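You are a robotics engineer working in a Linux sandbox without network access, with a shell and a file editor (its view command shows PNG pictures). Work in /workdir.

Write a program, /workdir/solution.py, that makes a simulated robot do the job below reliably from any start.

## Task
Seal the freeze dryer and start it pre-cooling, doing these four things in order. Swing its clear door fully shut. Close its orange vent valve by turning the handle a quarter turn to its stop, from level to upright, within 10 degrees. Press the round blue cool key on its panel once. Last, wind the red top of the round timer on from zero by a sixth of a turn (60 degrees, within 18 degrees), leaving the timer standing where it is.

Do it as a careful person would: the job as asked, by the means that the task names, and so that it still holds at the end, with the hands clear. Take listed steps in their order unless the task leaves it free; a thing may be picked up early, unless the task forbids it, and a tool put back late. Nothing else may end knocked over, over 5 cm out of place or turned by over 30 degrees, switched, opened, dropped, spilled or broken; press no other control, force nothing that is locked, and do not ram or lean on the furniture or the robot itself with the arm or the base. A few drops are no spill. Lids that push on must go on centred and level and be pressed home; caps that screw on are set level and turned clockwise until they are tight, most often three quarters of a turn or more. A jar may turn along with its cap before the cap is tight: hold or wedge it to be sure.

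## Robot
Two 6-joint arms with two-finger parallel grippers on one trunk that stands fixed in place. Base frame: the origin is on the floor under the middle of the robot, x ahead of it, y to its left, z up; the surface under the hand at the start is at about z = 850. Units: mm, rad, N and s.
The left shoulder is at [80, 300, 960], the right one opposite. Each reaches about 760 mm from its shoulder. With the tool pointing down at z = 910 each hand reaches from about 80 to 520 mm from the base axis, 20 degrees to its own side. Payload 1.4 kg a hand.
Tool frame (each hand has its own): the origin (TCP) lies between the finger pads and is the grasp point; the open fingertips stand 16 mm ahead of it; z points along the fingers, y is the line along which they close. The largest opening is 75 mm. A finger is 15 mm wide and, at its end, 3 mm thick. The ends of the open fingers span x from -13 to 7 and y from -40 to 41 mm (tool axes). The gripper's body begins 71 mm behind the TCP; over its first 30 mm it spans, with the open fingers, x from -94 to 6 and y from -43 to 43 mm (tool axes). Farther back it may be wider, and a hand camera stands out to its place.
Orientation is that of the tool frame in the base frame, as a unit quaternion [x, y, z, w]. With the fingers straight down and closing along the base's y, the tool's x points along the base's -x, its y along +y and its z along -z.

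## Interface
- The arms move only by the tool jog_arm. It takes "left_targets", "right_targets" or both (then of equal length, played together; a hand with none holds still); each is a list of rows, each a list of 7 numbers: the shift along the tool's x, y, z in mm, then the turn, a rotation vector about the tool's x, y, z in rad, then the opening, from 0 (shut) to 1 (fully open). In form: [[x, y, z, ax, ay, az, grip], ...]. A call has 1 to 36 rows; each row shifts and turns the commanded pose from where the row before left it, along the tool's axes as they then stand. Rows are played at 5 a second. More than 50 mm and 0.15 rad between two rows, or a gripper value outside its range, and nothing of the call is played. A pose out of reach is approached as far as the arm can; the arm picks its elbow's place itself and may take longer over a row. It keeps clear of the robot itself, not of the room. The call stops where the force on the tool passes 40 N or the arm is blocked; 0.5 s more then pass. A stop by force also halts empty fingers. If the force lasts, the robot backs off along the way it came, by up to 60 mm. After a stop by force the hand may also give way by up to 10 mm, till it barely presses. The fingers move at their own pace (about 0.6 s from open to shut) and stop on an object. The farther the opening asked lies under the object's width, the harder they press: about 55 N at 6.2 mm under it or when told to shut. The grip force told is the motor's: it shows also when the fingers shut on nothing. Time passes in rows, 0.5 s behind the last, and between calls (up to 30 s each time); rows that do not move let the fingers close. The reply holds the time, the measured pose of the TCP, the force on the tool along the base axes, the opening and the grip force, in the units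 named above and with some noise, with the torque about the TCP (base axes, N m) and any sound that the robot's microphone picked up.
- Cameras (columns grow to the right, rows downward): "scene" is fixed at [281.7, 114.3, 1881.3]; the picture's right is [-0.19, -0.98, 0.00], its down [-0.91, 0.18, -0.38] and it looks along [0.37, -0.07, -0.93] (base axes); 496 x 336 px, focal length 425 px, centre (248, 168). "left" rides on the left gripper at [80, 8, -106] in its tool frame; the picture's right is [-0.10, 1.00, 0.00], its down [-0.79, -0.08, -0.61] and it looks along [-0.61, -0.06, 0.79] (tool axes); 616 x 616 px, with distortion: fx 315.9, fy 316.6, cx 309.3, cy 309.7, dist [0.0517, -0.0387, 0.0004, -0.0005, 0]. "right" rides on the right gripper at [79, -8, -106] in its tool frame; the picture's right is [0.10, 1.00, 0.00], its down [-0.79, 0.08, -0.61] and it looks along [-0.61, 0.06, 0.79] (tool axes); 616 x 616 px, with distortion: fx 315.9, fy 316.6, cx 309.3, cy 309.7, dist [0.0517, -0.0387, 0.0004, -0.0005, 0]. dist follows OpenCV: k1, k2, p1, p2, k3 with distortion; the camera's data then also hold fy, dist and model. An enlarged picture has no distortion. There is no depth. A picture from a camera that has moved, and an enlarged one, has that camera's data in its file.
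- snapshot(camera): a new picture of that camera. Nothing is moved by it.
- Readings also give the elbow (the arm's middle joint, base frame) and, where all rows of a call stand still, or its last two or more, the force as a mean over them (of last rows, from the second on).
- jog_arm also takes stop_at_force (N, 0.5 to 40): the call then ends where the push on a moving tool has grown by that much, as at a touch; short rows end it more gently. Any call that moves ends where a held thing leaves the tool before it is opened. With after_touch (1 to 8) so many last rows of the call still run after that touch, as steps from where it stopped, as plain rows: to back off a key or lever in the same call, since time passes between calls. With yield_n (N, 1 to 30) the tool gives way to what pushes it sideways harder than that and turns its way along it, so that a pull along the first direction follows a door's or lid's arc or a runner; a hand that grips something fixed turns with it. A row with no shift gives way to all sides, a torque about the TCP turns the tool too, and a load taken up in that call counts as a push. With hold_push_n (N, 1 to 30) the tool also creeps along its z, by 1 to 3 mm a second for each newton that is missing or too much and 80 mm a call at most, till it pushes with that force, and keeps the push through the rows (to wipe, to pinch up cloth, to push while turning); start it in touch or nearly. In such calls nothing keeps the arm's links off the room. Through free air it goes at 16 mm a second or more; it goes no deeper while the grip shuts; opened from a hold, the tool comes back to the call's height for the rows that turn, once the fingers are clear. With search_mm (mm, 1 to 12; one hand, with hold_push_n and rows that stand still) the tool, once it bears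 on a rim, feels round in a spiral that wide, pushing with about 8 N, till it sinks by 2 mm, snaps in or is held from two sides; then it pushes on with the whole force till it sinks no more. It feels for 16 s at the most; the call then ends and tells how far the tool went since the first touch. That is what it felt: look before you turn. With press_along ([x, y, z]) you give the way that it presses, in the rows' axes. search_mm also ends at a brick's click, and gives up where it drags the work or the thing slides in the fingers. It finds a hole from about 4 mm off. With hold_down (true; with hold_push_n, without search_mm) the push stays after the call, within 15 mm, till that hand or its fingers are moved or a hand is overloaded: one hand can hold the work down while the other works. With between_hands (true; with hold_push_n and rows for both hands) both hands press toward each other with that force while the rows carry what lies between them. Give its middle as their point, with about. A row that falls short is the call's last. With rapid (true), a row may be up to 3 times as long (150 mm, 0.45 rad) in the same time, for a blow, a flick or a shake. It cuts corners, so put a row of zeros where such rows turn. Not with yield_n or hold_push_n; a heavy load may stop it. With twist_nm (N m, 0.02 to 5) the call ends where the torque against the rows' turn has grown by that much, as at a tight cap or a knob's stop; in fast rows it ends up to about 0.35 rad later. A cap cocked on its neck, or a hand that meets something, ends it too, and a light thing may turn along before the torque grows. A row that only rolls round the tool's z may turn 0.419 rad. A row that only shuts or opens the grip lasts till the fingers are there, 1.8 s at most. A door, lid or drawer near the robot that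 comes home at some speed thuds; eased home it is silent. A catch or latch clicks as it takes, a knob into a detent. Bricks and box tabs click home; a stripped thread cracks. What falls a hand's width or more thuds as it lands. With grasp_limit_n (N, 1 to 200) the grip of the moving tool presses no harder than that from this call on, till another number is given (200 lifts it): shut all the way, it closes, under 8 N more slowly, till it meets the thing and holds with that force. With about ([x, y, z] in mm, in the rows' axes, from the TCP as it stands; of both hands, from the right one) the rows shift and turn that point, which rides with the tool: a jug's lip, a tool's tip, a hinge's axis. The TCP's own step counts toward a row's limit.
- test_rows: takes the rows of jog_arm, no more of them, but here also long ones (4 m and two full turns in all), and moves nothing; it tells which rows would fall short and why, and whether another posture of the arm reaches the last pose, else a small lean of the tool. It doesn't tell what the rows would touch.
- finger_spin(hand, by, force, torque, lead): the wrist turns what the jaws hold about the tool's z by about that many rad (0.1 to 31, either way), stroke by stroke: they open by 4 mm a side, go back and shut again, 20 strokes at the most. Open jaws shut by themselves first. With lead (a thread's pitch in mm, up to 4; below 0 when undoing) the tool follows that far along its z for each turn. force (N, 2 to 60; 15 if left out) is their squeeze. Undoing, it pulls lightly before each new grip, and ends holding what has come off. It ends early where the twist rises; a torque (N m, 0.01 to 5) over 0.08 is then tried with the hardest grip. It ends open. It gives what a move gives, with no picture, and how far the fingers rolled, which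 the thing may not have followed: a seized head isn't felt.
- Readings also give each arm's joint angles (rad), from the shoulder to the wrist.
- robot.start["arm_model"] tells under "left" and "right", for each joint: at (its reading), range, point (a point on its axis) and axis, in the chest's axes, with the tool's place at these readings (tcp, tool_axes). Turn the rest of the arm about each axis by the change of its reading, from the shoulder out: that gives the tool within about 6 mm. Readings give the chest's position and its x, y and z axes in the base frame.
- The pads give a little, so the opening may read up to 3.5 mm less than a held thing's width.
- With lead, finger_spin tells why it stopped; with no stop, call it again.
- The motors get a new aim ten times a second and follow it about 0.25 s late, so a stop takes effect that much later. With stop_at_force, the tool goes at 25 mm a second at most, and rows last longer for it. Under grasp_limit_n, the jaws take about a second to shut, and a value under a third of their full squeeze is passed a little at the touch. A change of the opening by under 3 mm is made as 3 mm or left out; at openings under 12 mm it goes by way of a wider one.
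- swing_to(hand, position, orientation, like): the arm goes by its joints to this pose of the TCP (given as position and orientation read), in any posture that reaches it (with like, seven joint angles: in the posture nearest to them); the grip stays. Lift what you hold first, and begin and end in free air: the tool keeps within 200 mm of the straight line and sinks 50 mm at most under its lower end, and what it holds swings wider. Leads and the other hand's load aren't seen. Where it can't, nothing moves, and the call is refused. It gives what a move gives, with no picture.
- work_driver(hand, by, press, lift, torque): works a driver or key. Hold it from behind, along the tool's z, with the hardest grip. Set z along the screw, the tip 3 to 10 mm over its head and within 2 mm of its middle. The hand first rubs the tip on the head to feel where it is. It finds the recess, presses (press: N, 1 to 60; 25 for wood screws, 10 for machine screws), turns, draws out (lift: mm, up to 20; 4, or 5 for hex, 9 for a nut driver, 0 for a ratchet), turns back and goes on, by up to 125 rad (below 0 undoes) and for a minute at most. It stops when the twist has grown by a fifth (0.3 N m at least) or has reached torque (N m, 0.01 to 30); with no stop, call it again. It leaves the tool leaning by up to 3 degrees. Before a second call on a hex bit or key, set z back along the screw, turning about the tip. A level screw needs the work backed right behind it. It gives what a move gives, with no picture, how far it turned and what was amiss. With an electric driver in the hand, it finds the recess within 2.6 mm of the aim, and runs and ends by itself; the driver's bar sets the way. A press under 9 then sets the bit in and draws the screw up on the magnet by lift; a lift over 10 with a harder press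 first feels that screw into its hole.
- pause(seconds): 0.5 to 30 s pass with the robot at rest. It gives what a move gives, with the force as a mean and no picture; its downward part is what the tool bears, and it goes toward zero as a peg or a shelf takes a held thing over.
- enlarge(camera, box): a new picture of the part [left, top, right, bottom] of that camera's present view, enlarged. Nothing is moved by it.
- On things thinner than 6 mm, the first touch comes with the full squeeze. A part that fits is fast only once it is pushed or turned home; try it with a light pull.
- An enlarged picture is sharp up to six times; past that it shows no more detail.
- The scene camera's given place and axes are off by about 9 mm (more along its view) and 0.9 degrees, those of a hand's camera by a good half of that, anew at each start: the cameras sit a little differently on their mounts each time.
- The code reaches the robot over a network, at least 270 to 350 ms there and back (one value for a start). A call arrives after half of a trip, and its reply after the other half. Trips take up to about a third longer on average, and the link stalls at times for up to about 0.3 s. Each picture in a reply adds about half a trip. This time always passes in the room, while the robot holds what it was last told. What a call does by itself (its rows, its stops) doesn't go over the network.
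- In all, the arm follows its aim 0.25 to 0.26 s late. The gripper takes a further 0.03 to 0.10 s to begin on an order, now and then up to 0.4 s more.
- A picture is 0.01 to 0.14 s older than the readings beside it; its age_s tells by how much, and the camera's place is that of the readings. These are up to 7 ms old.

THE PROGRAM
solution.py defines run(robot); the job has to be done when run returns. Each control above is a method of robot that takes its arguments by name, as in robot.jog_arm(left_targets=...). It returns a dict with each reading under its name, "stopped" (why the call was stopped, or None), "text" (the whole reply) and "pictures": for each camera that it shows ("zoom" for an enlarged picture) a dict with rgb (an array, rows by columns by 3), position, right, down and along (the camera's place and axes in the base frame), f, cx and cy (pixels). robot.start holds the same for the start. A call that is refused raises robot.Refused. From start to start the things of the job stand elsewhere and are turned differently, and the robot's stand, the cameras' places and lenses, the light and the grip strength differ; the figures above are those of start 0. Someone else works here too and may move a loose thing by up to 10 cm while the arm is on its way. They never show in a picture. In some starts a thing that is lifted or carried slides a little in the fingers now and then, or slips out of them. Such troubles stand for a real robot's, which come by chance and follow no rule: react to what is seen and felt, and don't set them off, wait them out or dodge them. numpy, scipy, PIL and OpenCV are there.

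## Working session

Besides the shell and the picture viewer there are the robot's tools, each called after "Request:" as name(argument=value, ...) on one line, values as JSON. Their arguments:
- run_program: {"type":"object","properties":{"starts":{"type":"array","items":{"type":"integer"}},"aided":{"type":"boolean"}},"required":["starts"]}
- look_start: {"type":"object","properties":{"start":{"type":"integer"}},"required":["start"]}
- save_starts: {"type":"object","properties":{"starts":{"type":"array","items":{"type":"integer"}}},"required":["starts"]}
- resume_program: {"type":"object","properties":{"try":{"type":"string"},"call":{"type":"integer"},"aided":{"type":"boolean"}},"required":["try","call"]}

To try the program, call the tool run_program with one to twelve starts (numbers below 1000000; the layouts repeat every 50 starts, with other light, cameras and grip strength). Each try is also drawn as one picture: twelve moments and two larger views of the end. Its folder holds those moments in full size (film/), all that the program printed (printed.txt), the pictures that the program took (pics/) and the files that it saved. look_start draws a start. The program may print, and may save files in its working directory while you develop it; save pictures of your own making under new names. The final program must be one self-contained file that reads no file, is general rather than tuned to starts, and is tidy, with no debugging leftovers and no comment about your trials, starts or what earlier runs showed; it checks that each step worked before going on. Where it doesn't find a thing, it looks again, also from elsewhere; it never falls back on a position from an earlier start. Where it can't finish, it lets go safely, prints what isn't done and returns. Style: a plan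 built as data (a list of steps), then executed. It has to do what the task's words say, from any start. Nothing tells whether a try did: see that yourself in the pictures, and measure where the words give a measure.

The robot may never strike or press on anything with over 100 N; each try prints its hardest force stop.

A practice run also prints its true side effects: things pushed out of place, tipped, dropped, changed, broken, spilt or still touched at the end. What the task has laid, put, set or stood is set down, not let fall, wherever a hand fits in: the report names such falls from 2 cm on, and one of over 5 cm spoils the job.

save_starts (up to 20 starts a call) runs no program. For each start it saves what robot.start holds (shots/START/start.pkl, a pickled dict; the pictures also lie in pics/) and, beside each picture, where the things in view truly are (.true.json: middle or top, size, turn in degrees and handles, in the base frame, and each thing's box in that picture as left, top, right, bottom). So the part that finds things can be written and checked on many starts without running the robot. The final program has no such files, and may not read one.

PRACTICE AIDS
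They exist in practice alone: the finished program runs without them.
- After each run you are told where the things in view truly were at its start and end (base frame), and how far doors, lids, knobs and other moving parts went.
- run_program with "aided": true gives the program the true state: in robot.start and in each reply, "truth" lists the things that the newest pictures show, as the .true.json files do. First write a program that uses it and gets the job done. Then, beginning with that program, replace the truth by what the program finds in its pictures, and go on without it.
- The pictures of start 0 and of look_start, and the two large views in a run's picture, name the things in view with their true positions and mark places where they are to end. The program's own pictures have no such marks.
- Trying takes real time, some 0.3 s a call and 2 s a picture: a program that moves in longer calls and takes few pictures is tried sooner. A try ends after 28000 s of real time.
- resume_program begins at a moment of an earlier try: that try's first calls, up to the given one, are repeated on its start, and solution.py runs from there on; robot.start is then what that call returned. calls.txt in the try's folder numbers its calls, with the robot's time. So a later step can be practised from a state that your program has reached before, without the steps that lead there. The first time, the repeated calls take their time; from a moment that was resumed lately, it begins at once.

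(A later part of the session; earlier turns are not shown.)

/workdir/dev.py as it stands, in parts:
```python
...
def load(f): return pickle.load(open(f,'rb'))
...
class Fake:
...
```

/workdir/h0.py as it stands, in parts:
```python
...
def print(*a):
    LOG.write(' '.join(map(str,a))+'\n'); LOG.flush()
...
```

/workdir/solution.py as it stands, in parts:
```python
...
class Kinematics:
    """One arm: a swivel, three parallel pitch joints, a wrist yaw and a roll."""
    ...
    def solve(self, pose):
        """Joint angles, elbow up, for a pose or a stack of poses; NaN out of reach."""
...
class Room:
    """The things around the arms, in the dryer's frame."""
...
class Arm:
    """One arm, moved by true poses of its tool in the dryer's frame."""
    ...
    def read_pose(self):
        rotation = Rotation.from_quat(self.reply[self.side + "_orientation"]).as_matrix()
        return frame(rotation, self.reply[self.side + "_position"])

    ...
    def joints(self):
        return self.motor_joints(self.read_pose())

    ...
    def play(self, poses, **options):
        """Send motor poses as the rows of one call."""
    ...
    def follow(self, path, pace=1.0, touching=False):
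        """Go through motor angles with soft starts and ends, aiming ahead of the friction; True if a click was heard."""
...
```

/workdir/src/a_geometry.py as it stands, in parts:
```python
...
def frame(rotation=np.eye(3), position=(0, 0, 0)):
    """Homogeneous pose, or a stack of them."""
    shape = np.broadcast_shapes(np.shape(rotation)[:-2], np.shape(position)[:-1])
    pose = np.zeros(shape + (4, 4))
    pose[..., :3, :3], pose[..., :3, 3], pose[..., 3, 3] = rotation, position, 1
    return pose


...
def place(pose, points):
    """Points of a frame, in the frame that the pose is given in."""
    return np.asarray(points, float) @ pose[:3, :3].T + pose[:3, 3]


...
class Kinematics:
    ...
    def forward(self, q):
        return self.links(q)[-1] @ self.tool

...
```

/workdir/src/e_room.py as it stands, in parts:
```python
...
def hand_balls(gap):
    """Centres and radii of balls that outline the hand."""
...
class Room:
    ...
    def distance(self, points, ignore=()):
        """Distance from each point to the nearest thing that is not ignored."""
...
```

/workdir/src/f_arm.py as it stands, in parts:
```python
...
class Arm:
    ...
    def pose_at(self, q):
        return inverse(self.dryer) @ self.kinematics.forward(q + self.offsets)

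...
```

Request:
run_program(starts=[4], aided=true)

```text
start 4: the program crashed; ended at 17 s after 8 calls; force stops 0; side effects: none; picture: runs/019_start4/film.png
truly, at the start (base frame, mm): freeze dryer door middle [650.0, 179.0, 1030.0], turned to 40.0 degrees (shut 0.0, open 115.0); vent valve middle [724.0, -100.0, 928.0], turned to 90.0 degrees (shut 0.0, open 90.0); cool key middle [746.0, -32.0, 1062.0], slid to -0.0 (shut 0.0, open 2.0); dial middle [373.0, -140.0, 898.0], turned to 0.0 degrees (shut 0.0, open 355.0); kitchen timer middle [373.0, -140.0, 867.0], turned -33.0 degrees; vacuum key middle [746.0, -94.0, 1062.0], slid to -0.0 (shut 0.0, open 2.0); freeze dryer power switch middle [743.0, -20.0, 920.0], turned to -11.0 degrees (shut 11.0, open -11.0)
truly, at the end (base frame, mm): freeze dryer door middle [650.0, 179.0, 1030.0], turned to 40.0 degrees (shut 0.0, open 115.0); vent valve middle [724.0, -100.0, 928.0], turned to 90.0 degrees (shut 0.0, open 90.0); cool key middle [746.0, -32.0, 1062.0], slid to -0.0 (shut 0.0, open 2.0); dial middle [373.0, -140.0, 898.0], turned to 0.0 degrees (shut 0.0, open 355.0); vacuum key middle [746.0, -94.0, 1062.0], slid to -0.0 (shut 0.0, open 2.0); freeze dryer power switch middle [743.0, -20.0, 920.0], turned to -11.0 degrees (shut 11.0, open -11.0); kitchen timer middle [373.0, -140.0, 867.0], turned -33.0 degrees; empty glass vial middle [880.0, -236.0, 874.0], turned -90.0 degrees; empty glass vial middle [880.0, -270.0, 874.0], turned -90.0 degrees; empty glass vial middle [880.0, -304.0, 874.0], turned -90.0 degrees; empty vial tray middle [900.0, -270.0, 861.0], turned -90.0 degrees; empty glass vial middle [920.0, -236.0, 874.0], turned -90.0 degrees; empty glass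 vial middle [920.0, -270.0, 874.0], turned -90.0 degrees; empty glass vial middle [920.0, -304.0, 874.0], turned -90.0 degrees; sponge middle [890.0, -400.0, 866.0]; spray bottle trigger middle [1060.0, -263.0, 1075.0], turned to -0.0 degrees (shut 0.0, open 20.0)
truly, parts that move: freeze dryer door turns from 0 (shut) to 115 (open) degrees: 40 at the start, 40 to 40 on the way, 40 at the end; vent valve turns from 0 (shut) to 90 (open) degrees: 90 at the start, 90 to 90 on the way, 90 at the end; cool key slides from 0 (shut) to 2 (open) mm: -0 at the start, -0 to -0 on the way, -0 at the end; dial turns from 0 (shut) to 355 (open) degrees: 0 at the start, 0 to 0 on the way, 0 at the end; vacuum key slides from 0 (shut) to 2 (open) mm: -0 at the start, -0 to -0 on the way, -0 at the end; freeze dryer power switch turns from 11 (shut) to -11 (open) degrees: -11 at the start, -11 to -11 on the way, -11 at the end; spray bottle trigger turns from 0 (shut) to 20 (open) degrees: -0 at the start, -0 to -0 on the way, -0 at the end
plain [-2.6  2.   1.  -1.  -2.3 -1.4] [ -5.  -14.2  -2.2 -11.9  -6.9  -3.8]
['time: 11.6'] [-2.  -8.2 -8.2 -5.1 -3.3 -8. ]
swung [-1.   1.8 -2.   0.8 -0.8 -1. ] [ -3.1 -13.    0.  -13.9  -6.2  -4.8]
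['time: 16.9'] [6.2 8.  9.  6.5 4.9 2.9]
Traceback (most recent call last):
  File "solution.py", line 902, in run
    a.aim=p; probe('swung')
             ~~~~~^^^^^^^^^
  File "solution.py", line 894, in probe
    a.play(a.kinematics.forward(np.array([q0+s*0.03*k for k in (1,2,2,1,0,0)])))
    ~~~~~~^^^^^^^^^^^^^^^^^^^^^^^^^^^^^^^^^^^^^^^^^^^^^^^^^^^^^^^^^^^^^^^^^^^^^^
  File "solution.py", line 793, in play
    self.reply = self.robot.jog_arm(**{self.side + "_targets": rows}, **options)
                 ~~~~~~~~~~~~~~~~~~^^^^^^^^^^^^^^^^^^^^^^^^^^^^^^^^^^^^^^^^^^^^^
Refused: row 1 steps farther than a row can; nothing moved
```

```bash
cd /workdir && cat > q8.py <<'E'
exec(open('dev.py').read())
j=Job(Fake(0)); k=j.right.kinematics
print(k.points,k.axes,k.at,k.low,k.high,k.tool,k.wrist,sep='\n')
for side,off,sh in (('right',[0.1,0.1,-0.4,-6.2,1.2,-3.5],[31.8,-4.4,-0.6]),('left',[-0.1,1.3,-0.6,3.6,0,1.7],[-11.7,-0.8,-3.2]),('right',[0]*6,[0,0,0]),('left',[0]*6,[0,0,0])):
    k=getattr(j,side).kinematics; key=np.array([800,-32,1062])+sh+np.array([-7.4,0,0])
    for tip in ([0,0,16],[6.5,3,16],[6.5,40,16]):
        out=[]
        for bend in (0.24,0.35,0.42,0.5):
            def p(x): return place(k.forward(np.array([x[0],x[1],bend,x[2],x[3],x[4]])),tip)
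            from scipy.optimize import minimize
            f=minimize(lambda x:-p(x)[0]+0.5*((p(x)[1:]-key[1:])**2).sum(),[0.4,1.3,-0.5,1.57,0.3],method='BFGS'); out.append(p(f.x)[0]-key[0])
        T=k.forward(np.array([f.x[0],f.x[1],bend,*f.x[2:]])); print(side,sh,tip,np.array(out).round(1),f.x,'z',T[:3,2],'x',T[:3,0])
E
python3 q8.py
```

```text
[[  59.9 -300.1  919.1]
 [  79.9 -300.1  960. ]
 [ 198.3 -300.  1195.9]
 [ 442.  -300.  1130.7]
 [ 482.5 -300.  1057.3]
 [ 443.5 -299.9 1021.4]]
[[ 0.    0.    1.  ]
 [-0.    1.    0.  ]
 [-0.    1.    0.  ]
 [-0.    1.    0.  ]
 [-1.   -0.   -0.01]
 [ 0.01  0.   -1.  ]]
[ 0.    0.47  1.61  1.06  1.57 -0.01]
[-2.58 -1.54  0.03 -1.54  0.03 -2.06]
[3.02 2.06 3.05 1.54 3.11 2.06]
[[  -1.     -0.01    0.01  401.2 ]
 [  -0.01    1.      0.   -299.8 ]
 [  -0.01    0.     -1.    889.9 ]
 [   0.      0.      0.      1.  ]]
[ 443.03 -300.   1056.78]
right [31.8, -4.4, -0.6] [0, 0, 16] [-18.5 -19.4 -20.8 -23.2] [ 0.34  1.31 -0.37  1.81  1.57] z [0.99 0.1  0.13] x [-0.11  0.99  0.03]
right [31.8, -4.4, -0.6] [6.5, 3, 16] [-16.8 -17.6 -19.  -21.4] [ 0.34  1.31 -0.37  1.84  1.51] z [0.99 0.07 0.13] x [-0.06  1.   -0.02]
right [31.8, -4.4, -0.6] [6.5, 40, 16] [-12.3 -13.2 -14.6 -17. ] [ 0.34  1.31 -0.37  1.91  0.9 ] z [ 0.99 -0.    0.12] x [ 0.07  0.81 -0.58]
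left [-11.7, -0.8, -3.2] [0, 0, 16] [-2.6 -3.5 -4.9 -7.5] [ 0.44  1.32 -0.37  1.81  1.57] z [ 0.97 -0.19  0.12] x [-0.2  -0.98  0.03]
left [-11.7, -0.8, -3.2] [6.5, 3, 16] [-0.8 -1.7 -3.1 -5.6] [ 0.43  1.32 -0.37  1.84  1.63] z [ 0.98 -0.16  0.12] x [-0.17 -0.98  0.09]
left [-11.7, -0.8, -3.2] [6.5, 40, 16] [ 3.8  3.   1.5 -1. ] [ 0.43  1.32 -0.37  1.23 -0.9 ] z [ 0.71 -0.69  0.12] x [ 0.62  0.53 -0.58]
right [0, 0, 0] [0, 0, 16] [11.6 10.8  9.4  7. ] [ 0.35  1.31 -0.37  1.81  1.57] z [0.99 0.11 0.13] x [-0.11  0.99  0.03]
right [0, 0, 0] [6.5, 3, 16] [13.4 12.6 11.1  8.7] [ 0.35  1.31 -0.37  1.84  1.51] z [0.99 0.07 0.13] x [-0.07  1.   -0.02]
right [0, 0, 0] [6.5, 40, 16] [17.8 17.  15.6 13.2] [ 0.34  1.31 -0.37  1.91  0.9 ] z [0.99 0.   0.12] x [ 0.07  0.81 -0.58]
left [0, 0, 0] [0, 0, 16] [-14.4 -15.3 -16.7 -19.2] [ 0.43  1.31 -0.37  1.81  1.57] z [ 0.97 -0.19  0.13] x [-0.2  -0.98  0.03]
left [0, 0, 0] [6.5, 3, 16] [-12.6 -13.4 -14.9 -17.4] [ 0.43  1.31 -0.37  1.84  1.63] z [ 0.98 -0.16  0.13] x [-0.17 -0.98  0.1 ]
left [0, 0, 0] [6.5, 40, 16] [ -8.   -8.8 -10.3 -12.8] [ 0.43  1.31 -0.37  1.23 -0.9 ] z [ 0.71 -0.69  0.12] x [ 0.62  0.53 -0.58]
```

```bash
cd /workdir && cat src/[a-f]_*.py > solution.py && cat >> solution.py <<'E'
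np.set_printoptions(precision=2, suppress=True, linewidth=200)
def run(robot):
    a=Arm(robot,'right',Room()); k=a.kinematics
    def Q(b): return np.array([-0.2,1.31-(b-0.24)*0.49,b,-0.37-(b-0.24)*0.51,1.81,1.5])
    def show(tag,goal=None):
        r=a.reply; q=np.array(r['right_joint angles'])[Kinematics.JOINTS]
        print(tag,'q',q[1:4].round(3),'ik %.3f'%a.joints[2],'reach %.1f'%np.linalg.norm(a.read_pose()[:3,3]-k.points[1]),'F',np.array(r['right_ft_force']),[l[:150] for l in r['text'].split('\n') if not l.startswith(('left','right','chest','time'))])
    def swing(q):
        p=k.forward(q)
        try: a.reply=robot.swing_to(hand='right',position=list(map(float,p[:3,3])),orientation=list(map(float,Rotation.from_matrix(p[:3,:3]).as_quat())),like=list(map(float,np.insert(q,2,0)))); a.aim=p
        except robot.Refused as e: print('refused',e)
    a.follow(np.array([a.joints+[0,-0.3,0,0,0,0],Q(0.8)])); show('0.8')
    for b in (0.7,0.6,0.55,0.5,0.46,0.42,0.38,0.34,0.3,0.26):
        try: a.play(k.forward(np.array([(Q(b)+k.solve(a.aim))/2 if np.isfinite(k.solve(a.aim)).all() else Q(b),Q(b)])))
        except Unfinished: pass
        show('jog %.2f'%b)
    for b in (0.7,0.5,0.42,0.36,0.3,0.25,0.7):
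        swing(Q(b)); show('swing %.2f'%b)
    for n,b in ((20,0.3),(4,0.3),(2,0.3)):
        swing(Q(0.7))
        try: a.play(k.forward(np.array([Q(x) for x in 0.24+np.sqrt(np.linspace(0.46**2,(b-0.24)**2,n+1)[1:])])))
        except Unfinished: pass
        show('run %d'%n)
E
```

```text
(no output)
```

Request:
run_program(starts=[4], aided=true)

```text
start 4: the program ran to its end; ended at 44 s after 25 calls; force stops 0; side effects: none; picture: runs/020_start4/film.png
truly, at the start (base frame, mm): freeze dryer door middle [650.0, 179.0, 1030.0], turned to 40.0 degrees (shut 0.0, open 115.0); vent valve middle [724.0, -100.0, 928.0], turned to 90.0 degrees (shut 0.0, open 90.0); cool key middle [746.0, -32.0, 1062.0], slid to -0.0 (shut 0.0, open 2.0); dial middle [373.0, -140.0, 898.0], turned to 0.0 degrees (shut 0.0, open 355.0); kitchen timer middle [373.0, -140.0, 867.0], turned -33.0 degrees; vacuum key middle [746.0, -94.0, 1062.0], slid to -0.0 (shut 0.0, open 2.0); freeze dryer power switch middle [743.0, -20.0, 920.0], turned to -11.0 degrees (shut 11.0, open -11.0)
truly, at the end (base frame, mm): freeze dryer door middle [650.0, 179.0, 1030.0], turned to 40.0 degrees (shut 0.0, open 115.0); vent valve middle [724.0, -100.0, 928.0], turned to 90.0 degrees (shut 0.0, open 90.0); cool key middle [746.0, -32.0, 1062.0], slid to -0.0 (shut 0.0, open 2.0); dial middle [373.0, -140.0, 898.0], turned to 0.0 degrees (shut 0.0, open 355.0); sponge middle [890.0, -400.0, 866.0]; empty glass vial middle [880.0, -304.0, 874.0], turned -90.0 degrees; vacuum key middle [746.0, -94.0, 1062.0], slid to -0.0 (shut 0.0, open 2.0); empty glass vial middle [920.0, -304.0, 874.0], turned -90.0 degrees; empty glass vial middle [880.0, -270.0, 874.0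], turned -90.0 degrees; empty glass vial middle [920.0, -270.0, 874.0], turned -90.0 degrees; empty vial tray middle [900.0, -270.0, 861.0], turned -90.0 degrees; empty glass vial middle [880.0, -236.0, 874.0], turned -90.0 degrees; spray bottle middle [1060.0, -300.0, 985.0], turned -90.0 degrees; kitchen timer middle [373.0, -140.0, 867.0], turned -33.0 degrees
truly, parts that move: freeze dryer door turns from 0 (shut) to 115 (open) degrees: 40 at the start, 40 to 40 on the way, 40 at the end; vent valve turns from 0 (shut) to 90 (open) degrees: 90 at the start, 90 to 90 on the way, 90 at the end; cool key slides from 0 (shut) to 2 (open) mm: -0 at the start, -0 to -0 on the way, -0 at the end; dial turns from 0 (shut) to 355 (open) degrees: 0 at the start, 0 to 0 on the way, 0 at the end; vacuum key slides from 0 (shut) to 2 (open) mm: -0 at the start, -0 to -0 on the way, -0 at the end; freeze dryer power switch turns from 11 (shut) to -11 (open) degrees: -11 at the start, -11 to -11 on the way, -11 at the end
0.8 q [ 1.03  0.8  -0.65] ik 0.800 reach 741.5 F [-7.8  1.3 -2.4] []
jog 0.70 q [ 1.07  0.71 -0.61] ik 0.712 reach 747.3 F [-15.7   3.4  -2.1] []
jog 0.60 q [ 1.12  0.61 -0.56] ik 0.606 reach 752.9 F [-15.7   3.1  -1.5] []
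jog 0.55 q [ 1.14  0.56 -0.53] ik 0.560 reach 754.9 F [-4.9  0.5 -0.4] []
jog 0.50 q [ 1.17  0.5  -0.5 ] ik 0.505 reach 757.0 F [-6.2  2.2  0.1] []
jog 0.46 q [ 1.18  0.48 -0.49] ik 0.484 reach 757.7 F [-1.1  0.9  0.2] []
jog 0.42 q [ 1.21  0.42 -0.46] ik 0.423 reach 759.4 F [ 2.2 -0.7  0.6] []
jog 0.38 q [ 1.24  0.36 -0.43] ik 0.361 reach 760.6 F [ 5.3 -0.6  1.9] []
jog 0.34 q [ 1.26  0.32 -0.4 ] ik 0.334 reach 761.1 F [ 2.1 -0.3  0.6] []
jog 0.30 q [ 1.26  0.32 -0.4 ] ik 0.328 reach 761.2 F [3.5 1.  1.5] []
jog 0.26 q [ 1.26  0.32 -0.4 ] ik 0.333 reach 761.1 F [ 2.2 -1.1  0.8] []
swing 0.70 q [ 1.09  0.7  -0.62] ik 0.705 reach 747.4 F [12.1 -2.8  0.5] []
swing 0.50 q [ 1.21  0.48 -0.48] ik 0.478 reach 758.2 F [ 1.9  0.1 -0.2] []
swing 0.42 q [ 1.24  0.42 -0.44] ik 0.410 reach 760.0 F [-2.8  0.9 -0.6] []
swing 0.36 q [ 1.27  0.35 -0.42] ik 0.354 reach 760.8 F [ 6.6 -1.2 -0.1] []
swing 0.30 q [ 1.28  0.34 -0.41] ik 0.314 reach 761.3 F [ 3.2 -0.5 -1.4] []
swing 0.25 q [ 1.28  0.33 -0.41] ik 0.342 reach 760.9 F [-2.2  0.9 -0.7] []
swing 0.70 q [ 1.08  0.71 -0.62] ik 0.707 reach 747.2 F [ 0.6  0.5 -0.2] []
run 20 q [ 1.26  0.34 -0.42] ik 0.350 reach 760.8 F [ 5.8 -1.4  0.1] []
run 4 q [ 1.27  0.31 -0.4 ] ik 0.310 reach 761.3 F [ 2.6 -0.5  0.3] []
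run 2 q [ 1.26  0.36 -0.42] ik 0.359 reach 760.8 F [ 1.8 -0.4  1.1] []
```

```bash
cd /workdir && cat > q9.py <<'E'
exec(open('dev.py').read())
j=Job(Fake(0)); a=j.left; a.offsets=np.radians([-0.2,1.6,-1.7,4.5,0.1,1.7]); a.dryer=frame(position=(790.3,-32.3,1061.7)); j.room.door_angles=[0]
for c in load('runs/018_start0/calls.pkl'):
    if c['side']=='left' and (303<c['t']<308 or 343<c['t']<350 or 273<c['t']<278):
        P=a.pose_at(c['q']); B=hand_balls(c['gap']); W=place(P,B[:,:3]); d=j.room.distance(W,('cabinet',))-B[:,3]; i=np.argmin(d)
        print(c['t'],P[:3,3],'tip',place(P,(0,0,16)),'z',P[:3,2],'gap',c['gap'],'clear %.1f'%d[i],B[i],W[i],c['F'])
E
python3 q9.py; cat shots/0/pics/000_scene.true.json | head -c 1500
```

```text
273.2 [-88.08  44.87  -4.03] tip [-73.73  38.39  -1.18] z [ 0.9  -0.4   0.18] gap 75.0 clear -4.9 [ 6.5 37.5 16.   0. ] [-57.25  72.11  -7.5 ] [-6.02  4.07  1.7 ]
277.1 [-77.37  69.27  -4.01] tip [-62.54  64.03  -1.1 ] z [ 0.93 -0.33  0.18] gap 11.5 clear -5.1 [ 6.5   8.75 16.    0.  ] [-58.51  71.86  -7.52] [-4.25  5.66  1.2 ]
303.9 [-35.98  10.62  -3.58] tip [-21.19   5.28  -0.61] z [ 0.92 -0.33  0.19] gap 0.0 clear 14.1 [  6.5  24.  -48.    0. ] [-71.06  48.79 -18.88] [-0.7  0.1  0.9]
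305.1 [-35.61  10.49  -4.99] tip [-20.8    5.16  -2.11] z [ 0.93 -0.33  0.18] gap 0.0 clear 14.1 [  6.5  24.  -48.    0. ] [-70.83  48.64 -20.02] [-11.68   5.24  -0.3 ]
306.2 [-33.95  10.01  -2.15] tip [-19.16   4.7    0.86] z [ 0.92 -0.33  0.19] gap 0.0 clear 13.8 [  6.5  24.  -48.    0. ] [-69.04  48.11 -17.61] [-13.48   6.55  -0.3 ]
307.3 [-32.05   9.97  -6.12] tip [-17.24   4.65  -3.2 ] z [ 0.93 -0.33  0.18] gap 0.0 clear 13.3 [  6.5  24.  -48.    0. ] [-67.23  48.12 -21.27] [-28.15  14.21   3.3 ]
344.5 [-36.4   12.86  -2.83] tip [-22.07   6.16  -0.41] z [ 0.9  -0.42  0.15] gap 0.0 clear 8.0 [  6.5  24.  -48.    0. ] [-68.35  54.28 -16.48] [-12.91   6.19  -0.8 ]
345.6 [-34.39  13.46  -5.18] tip [-20.05   6.78  -2.82] z [ 0.9  -0.42  0.15] gap 0.0 clear 6.6 [  6.5  24.  -48.    0. ] [-66.43  54.85 -18.69] [-0.8 -0.2 -0.3]
346.8 [-33.45  13.05   4.57] tip [-19.16   6.4    7.3 ] z [ 0.89 -0.42  0.17] gap 0.0 clear 6.8 [  6.5  24.  -48.    0. ] [-65.21  54.3   -9.99] [-11.8    5.19  -0.2 ]
347.8 [-33.04  11.53  -0.88] tip [-18.71   4.85   1.61] z [ 0.9  -0.42  0.16] gap 0.0 clear 8.0 [-23.  24. -48.   0.] [-69.13  54.82  14.38] [-17.51   7.88  -1.3 ]
{"time_s": 0.0, "things": [{"name": "freeze dryer door", "centre": [700.0, 179.0, 1030.0], "handles": [[595.0, 123.0, 1030.0]], "moves": "turns", "axis": [0.0, 0.0, -1.0], "pivot": [786.0, 282.0, 1030.0], "now": 40.0, "shut_open": [0.0, 115.0], "box": [117, 90, 234, 196]}, {"name": "vent valve", "centre": [775.0, -100.0, 928.0], "handles": [[773.0, -100.0, 928.0]], "moves": "turns", "axis": [-1.0, 0.0, 0.0], "pivot": [786.0, -100.0, 928.0], "now": 90.0, "shut_open": [0.0, 90.0], "box": [283, 113, 301, 125]}, {"name": "cool key", "centre": [796.0, -32.0, 1062.0], "handles": [[792.0, -32.0, 1062.0]], "moves": "slides", "axis":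 [1.0, 0.0, 0.0], "now": -0.0, "shut_open": [0.0, 2.0], "box": [262, 84, 272, 91]}, {"name": "dial", "centre": [657.0, 19.0, 898.0], "moves": "turns", "axis": [0.0, 0.0, -1.0], "pivot": [657.0, 19.0, 889.0], "now": 0.0, "shut_open": [0.0, 355.0], "box": [242, 161, 267, 187]}, {"name": "kitchen timer", "centre": [657.0, 19.0, 867.0], "size": [62.0, 62.0, 34.0], "yaw": -146.0, "tilt": 0, "foot_top_z": [850.0, 884.0], "box": [243, 179, 267, 191]}, {"name": "left cupboard door", "centre": [429.0, 264.0, 460.0], "handles": [[382.0, 97.0, 647.0]], "moves": "turns", "axis": [0.0, 0.0, -1.0], "pivot": [420.0, 479.0, 460.0], "now": 0.0, "shut_open": [0.0, 108.0]}]}
```

```bash
cd /workdir && ls && wc -l src/*.py && cat mk.sh && cat src/a_geometry.py src/b_camera.py
```

```text
an1.py
an2.py
an3.py
an4.py
an5.py
an6.py
ba.pkl
ba.py
ba2.pkl
ba2.py
ba3.pkl
ba3.py
ba4.py
ba5.py
ba6.py
cam0.py
dev.py
e1.py
e2.py
e3.py
e4.py
e5.py
e6.py
e7.py
e8.py
e9.py
fit0.py
h0.py
h1.py
lib0.py
mk.sh
mont.py
pics
q1.py
q2.py
q3.py
q4.py
q5.py
q6.py
q7.py
q8.py
q9.py
r1.py
r2.py
r3.py
r4.py
r5.py
r6.py
r7.py
r8.py
runs
shots
solution.py
src
start0
tab.py
trace.py
v
  182 src/a_geometry.py
   72 src/b_camera.py
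   72 src/c_hand_shape.py
  175 src/d_dryer.py
   78 src/d_timer.py
   60 src/e_room.py
  247 src/f_arm.py
  101 src/g_planning.py
  279 src/h_job.py
 1266 total
#!/bin/bash
cd /workdir; if [ "$1" = final ]; then cat src/[a-y]_*.py > solution.py; else cat src/[a-y]_*.py trace.py > solution.py; fi
"""Seal the freeze dryer, start it pre-cooling and wind the timer.

Each arm is first calibrated against the dryer's panel with its own camera. All
planning is then done in true places, and turned into motor poses at the end.
Lengths are in mm; angles are in degrees unless a name says otherwise.
"""
from collections import namedtuple
from itertools import product

import cv2
import numpy as np
from scipy.ndimage import map_coordinates
from scipy.optimize import least_squares
from scipy.spatial.transform import Rotation

X, Y, Z = np.eye(3)

STANDOFF = 75.0         # from where a hand closes in on a thing
VALVE_SQUEEZE = 14      # N
VALVE_OVERTURN = 6      # how far the hand turns on past upright, to take up the play
VALVE_TOLERANCE = 5
TIMER_SQUEEZE = 28      # N
WIND_PRESS = 10.0       # N downward, which keeps the timer's foot from turning along
WIND_AIM = 62.0         # a sixth of a turn, and a little for what runs down meanwhile
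WIND_TOLERANCE = 8


class Unfinished(Exception):
    """A step cannot be carried out."""


# ---------------------------------------------------------------- geometry

def unit(v):
    return v / np.linalg.norm(v, axis=-1, keepdims=True)


def spin(axis, rad):
    """Rotation matrix about a unit axis, or a stack of them for an array of angles."""
    k = np.array([[0, -axis[2], axis[1]], [axis[2], 0, -axis[0]], [-axis[1], axis[0], 0]])
    rad = np.asarray(rad, float)[..., None, None]
    return np.eye(3) + np.sin(rad) * k + (1 - np.cos(rad)) * (k @ k)


def turn(axis, degrees):
    return spin(axis, np.radians(degrees))


def exp_rot(vector):
    return Rotation.from_rotvec(vector).as_matrix()


def log_rot(matrix):
    return Rotation.from_matrix(matrix).as_rotvec()


def frame(rotation=np.eye(3), position=(0, 0, 0)):
    """Homogeneous pose, or a stack of them."""
    shape = np.broadcast_shapes(np.shape(rotation)[:-2], np.shape(position)[:-1])
    pose = np.zeros(shape + (4, 4))
    pose[..., :3, :3], pose[..., :3, 3], pose[..., 3, 3] = rotation, position, 1
    return pose


def inverse(pose):
    return np.linalg.inv(pose)


def place(pose, points):
    """Points of a frame, in the frame that the pose is given in."""
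    return np.asarray(points, float) @ pose[:3, :3].T + pose[:3, 3]


def shifted(pose, offset):
    return frame(position=offset) @ pose


def backed(pose, distance):
    """The pose drawn back along its own z."""
    return pose @ frame(position=-np.asarray(distance, float)[..., None] * Z)


def attitude(yaw, pitch, roll=0):
    """Tool axes: heading to the left, dip under level, and roll from camera-below."""
    return turn(Z, yaw) @ turn(Y, np.add(pitch, 90)) @ turn(Z, roll)


def angle_about(axis, a, b):
    """Angle in rad about an axis that takes direction a to direction b."""
    return np.arctan2(np.cross(a, b) @ axis, (a * b).sum(-1) - (a @ axis) * (b @ axis))


def wrapped(degrees, period=360):
    return (degrees + period / 2) % period - period / 2


def ring(radius, height, angles=range(0, 360, 5)):
    """Points on a level circle about the z axis."""
    return turn(Z, angles) @ (radius, 0, height)


def box_corners(low, high):
    return np.array(list(product(*zip(low, high))), float)


def between(a, b, step_mm, step_rad):
    """Poses along the straight way from a to b, without a."""
    shift, rotation = b[:3, 3] - a[:3, 3], log_rot(a[:3, :3].T @ b[:3, :3])
    count = int(max(1, np.ceil(np.linalg.norm(shift) / step_mm), np.ceil(np.linalg.norm(rotation) / step_rad)))
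    share = np.arange(1, count + 1)[:, None] / count
    return frame(a[:3, :3] @ exp_rot(share * rotation), a[:3, 3] + share * shift)


def eased(rows):
    """Shares of a way after each row, for a way of so many rows at full speed that starts and ends softly."""
    ramp = int(np.clip(2 + rows / 2, 2, 8))
    ticks = np.arange(int(np.ceil(rows)) + ramp) + 0.5
    speed = np.sin(np.pi / 2 * np.minimum(np.minimum(ticks, ticks[::-1]) / ramp, 1)) ** 2
    return np.cumsum(speed) / speed.sum()


class Kinematics:
    """One arm: a swivel, three parallel pitch joints, a wrist yaw and a roll."""

    JOINTS = [0, 1, 3, 4, 5, 6]

    def __init__(self, start, side):
        model = start["arm_model"][side]
        chest = frame(np.transpose(start["chest axes"]), start["chest position"])
        self.at = np.array(model["at"])[self.JOINTS]
        self.low, self.high = np.array(model["range"])[self.JOINTS].T
        self.points = place(chest, model["point"])[self.JOINTS]
        self.axes = unit(np.array(model["axis"])[self.JOINTS]) @ chest[:3, :3].T
        self.tool = chest @ frame(exp_rot(log_rot(np.transpose(model["tool_axes"]))), model["tcp"])
        along = (self.points[4] - self.points[5]) @ self.axes[5]
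        self.wrist = self.points[5] + along * self.axes[5]

    def links(self, q):
        """The motion of each link from the model's own posture."""
        motion, links = np.eye(4), []
        for j, (point, axis) in enumerate(zip(self.points, self.axes)):
            rotation = spin(axis, q[..., j] - self.at[j])
            motion = motion @ frame(rotation, point - rotation @ point)
            links.append(motion)
        return links

    def forward(self, q):
        return self.links(q)[-1] @ self.tool

    def torques(self, q, force):
        """Joint torques (N m) that make the tool push with a force."""
        links = self.links(q)
        tool = place(links[-1], self.tool[:3, 3])
        return np.array([link[:3, :3] @ axis @ np.cross(tool - place(link, point), force)
                         for link, point, axis in zip(links, self.points, self.axes)]) / 1000

    def solve(self, pose):
        """Joint angles, elbow up, for a pose or a stack of poses; NaN out of reach."""
        base, shoulder, elbow, pitch = self.points[:4]
        up, normal, _, _, yaw_axis, roll_axis = self.axes
        motion = pose @ inverse(self.tool)
        wrist = motion[..., :3, :3] @ self.wrist + motion[..., :3, 3]
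        swivel = angle_about(up, self.wrist - base, wrist - base)
        undo = spin(up, -swivel)
        rest = undo @ motion[..., :3, :3]
        wrist = base + np.einsum("...ij,...j->...i", undo, wrist - base)
        pointing = rest @ roll_axis
        sense = np.sign(normal @ np.cross(yaw_axis, roll_axis))
        yaw = sense * (np.arcsin(np.clip(pointing @ normal, -1, 1)) - np.arcsin(roll_axis @ normal))
        dip = angle_about(normal, spin(yaw_axis, yaw) @ roll_axis, pointing)
        unrolled = spin(normal, dip) @ spin(yaw_axis, yaw)
        roll = angle_about(roll_axis, yaw_axis, np.swapaxes(unrolled, -1, -2) @ rest @ yaw_axis)
        span = wrist - spin(normal, dip) @ (self.wrist - pitch) - shoulder
        upper, fore = elbow - shoulder, pitch - elbow
        with np.errstate(invalid="ignore"):
            bend = np.arccos(((span ** 2).sum(-1) - upper @ upper - fore @ fore)
                             / (2 * np.linalg.norm(upper) * np.linalg.norm(fore)))
        bend = bend - angle_about(normal, upper, fore)
        lift = angle_about(normal, upper + spin(normal, bend) @ fore, span)
        q = self.at + np.stack([swivel, lift, bend, dip - lift - bend, yaw, roll], -1)
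        middle = (self.low + self.high) / 2
        return middle + wrapped(q - middle, 2 * np.pi)


# ---------------------------------------------------------------- pictures

class Picture:
    """A picture with its lens and the camera's pose as read."""

    def __init__(self, data):
        self.rgb = np.ascontiguousarray(data["rgb"])
        self.focal = np.array([data["f"], data.get("fy", data["f"])])
        self.centre = np.array([data["cx"], data["cy"]])
        self.dist = np.array(data.get("dist", np.zeros(5)), float)
        axes = np.transpose([data["right"], data["down"], data["along"]])
        self.read = frame(exp_rot(log_rot(axes)), data["position"])
        self.smooth = cv2.GaussianBlur(self.rgb.astype(np.float32), (0, 0), 0.7)
        self.light = np.log(self.smooth.mean(2) + 40)

    def project(self, points, pose):
        """Pixels of points, the camera standing at pose; far off for points out of view."""
        local = (np.asarray(points, float) - pose[:3, 3]) @ pose[:3, :3]
        x, y = np.moveaxis(local[..., :2] / np.maximum(local[..., 2:], 1e-3), -1, 0)
        k1, k2, p1, p2, k3 = self.dist
        r = np.minimum(x * x + y * y, 2.2)
        gain = 1 + r * (k1 + r * (k2 + r * k3))
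        bent = [x * gain + 2 * p1 * x * y + p2 * (r + 2 * x * x), y * gain + p1 * (r + 2 * y * y) + 2 * p2 * x * y]
        return np.stack(bent, -1) * self.focal + self.centre

    def rays(self, pixels, pose):
        matrix = np.array([[self.focal[0], 0, self.centre[0]], [0, self.focal[1], self.centre[1]], [0, 0, 1]])
        flat = cv2.undistortPoints(np.asarray(pixels, float).reshape(-1, 1, 2), matrix, self.dist).reshape(-1, 2)
        return unit(np.c_[flat, np.ones(len(flat))] @ pose[:3, :3].T)

    def on_plane(self, pixels, pose, axis, level):
        """Where the rays through pixels meet the plane on which one coordinate equals level."""
        rays = self.rays(pixels, pose)
        return pose[:3, 3] + rays * ((level - pose[axis, 3]) / rays[:, axis])[:, None]

    def colour(self, name):
        """How strongly each pixel shows a colour; about 0 for grey and 0.5 or more for the colour."""
        r, g, b = np.moveaxis(self.smooth, -1, 0)
        if name == "blue":
            return (b - r) / (b + 90)
        if name == "orange":
            return np.minimum(r - g, 4 * (g - b)) / (r + 30)
        return np.minimum(r - g, r - g - 2.5 * (g - b)) / (r + 30)


View = namedtuple("View", "picture camera hidden")


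def sample(image, pixels):
    """An image's values at fractional pixels; NaN outside it."""
    return map_coordinates(image, [pixels[..., 1], pixels[..., 0]], order=1, cval=np.nan)


def blobs(mask, least):
    """Pixel lists of a mask's connected parts, largest first."""
    count, labels, stats, _ = cv2.connectedComponentsWithStats(mask.astype(np.uint8))
    order = sorted(range(1, count), key=lambda i: -stats[i, cv2.CC_STAT_AREA])
    return [np.argwhere(labels == i)[:, ::-1] for i in order[:6] if stats[i, cv2.CC_STAT_AREA] >= least]


def seek_edges(image, pixels, normals, reach, least):
    """Along each normal, the steepest rise of the image within reach, and whether there is one."""
    steps = np.arange(-reach - 1, reach + 1.01, 0.5)
    values = sample(image, pixels[:, None] + normals[:, None] * steps[:, None])
    rise, steps = np.nan_to_num(values[:, 2:] - values[:, :-2]), steps[1:-1]
    best = np.clip(np.argmax(rise * (1 - 0.3 * (steps / reach) ** 2), 1), 1, len(steps) - 2)
    before, top, after = (rise[np.arange(len(best)), best + k] for k in (-1, 0, 1))
    offset = steps[best] + 0.5 * np.clip(0.5 * (before - after) / np.minimum(before - 2 * top + after, -1e-6), -1, 1)
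    found = (top > least) & (top >= before) & (top >= after) & np.isfinite(values).all(1)
    return pixels + normals * offset[:, None], found
```

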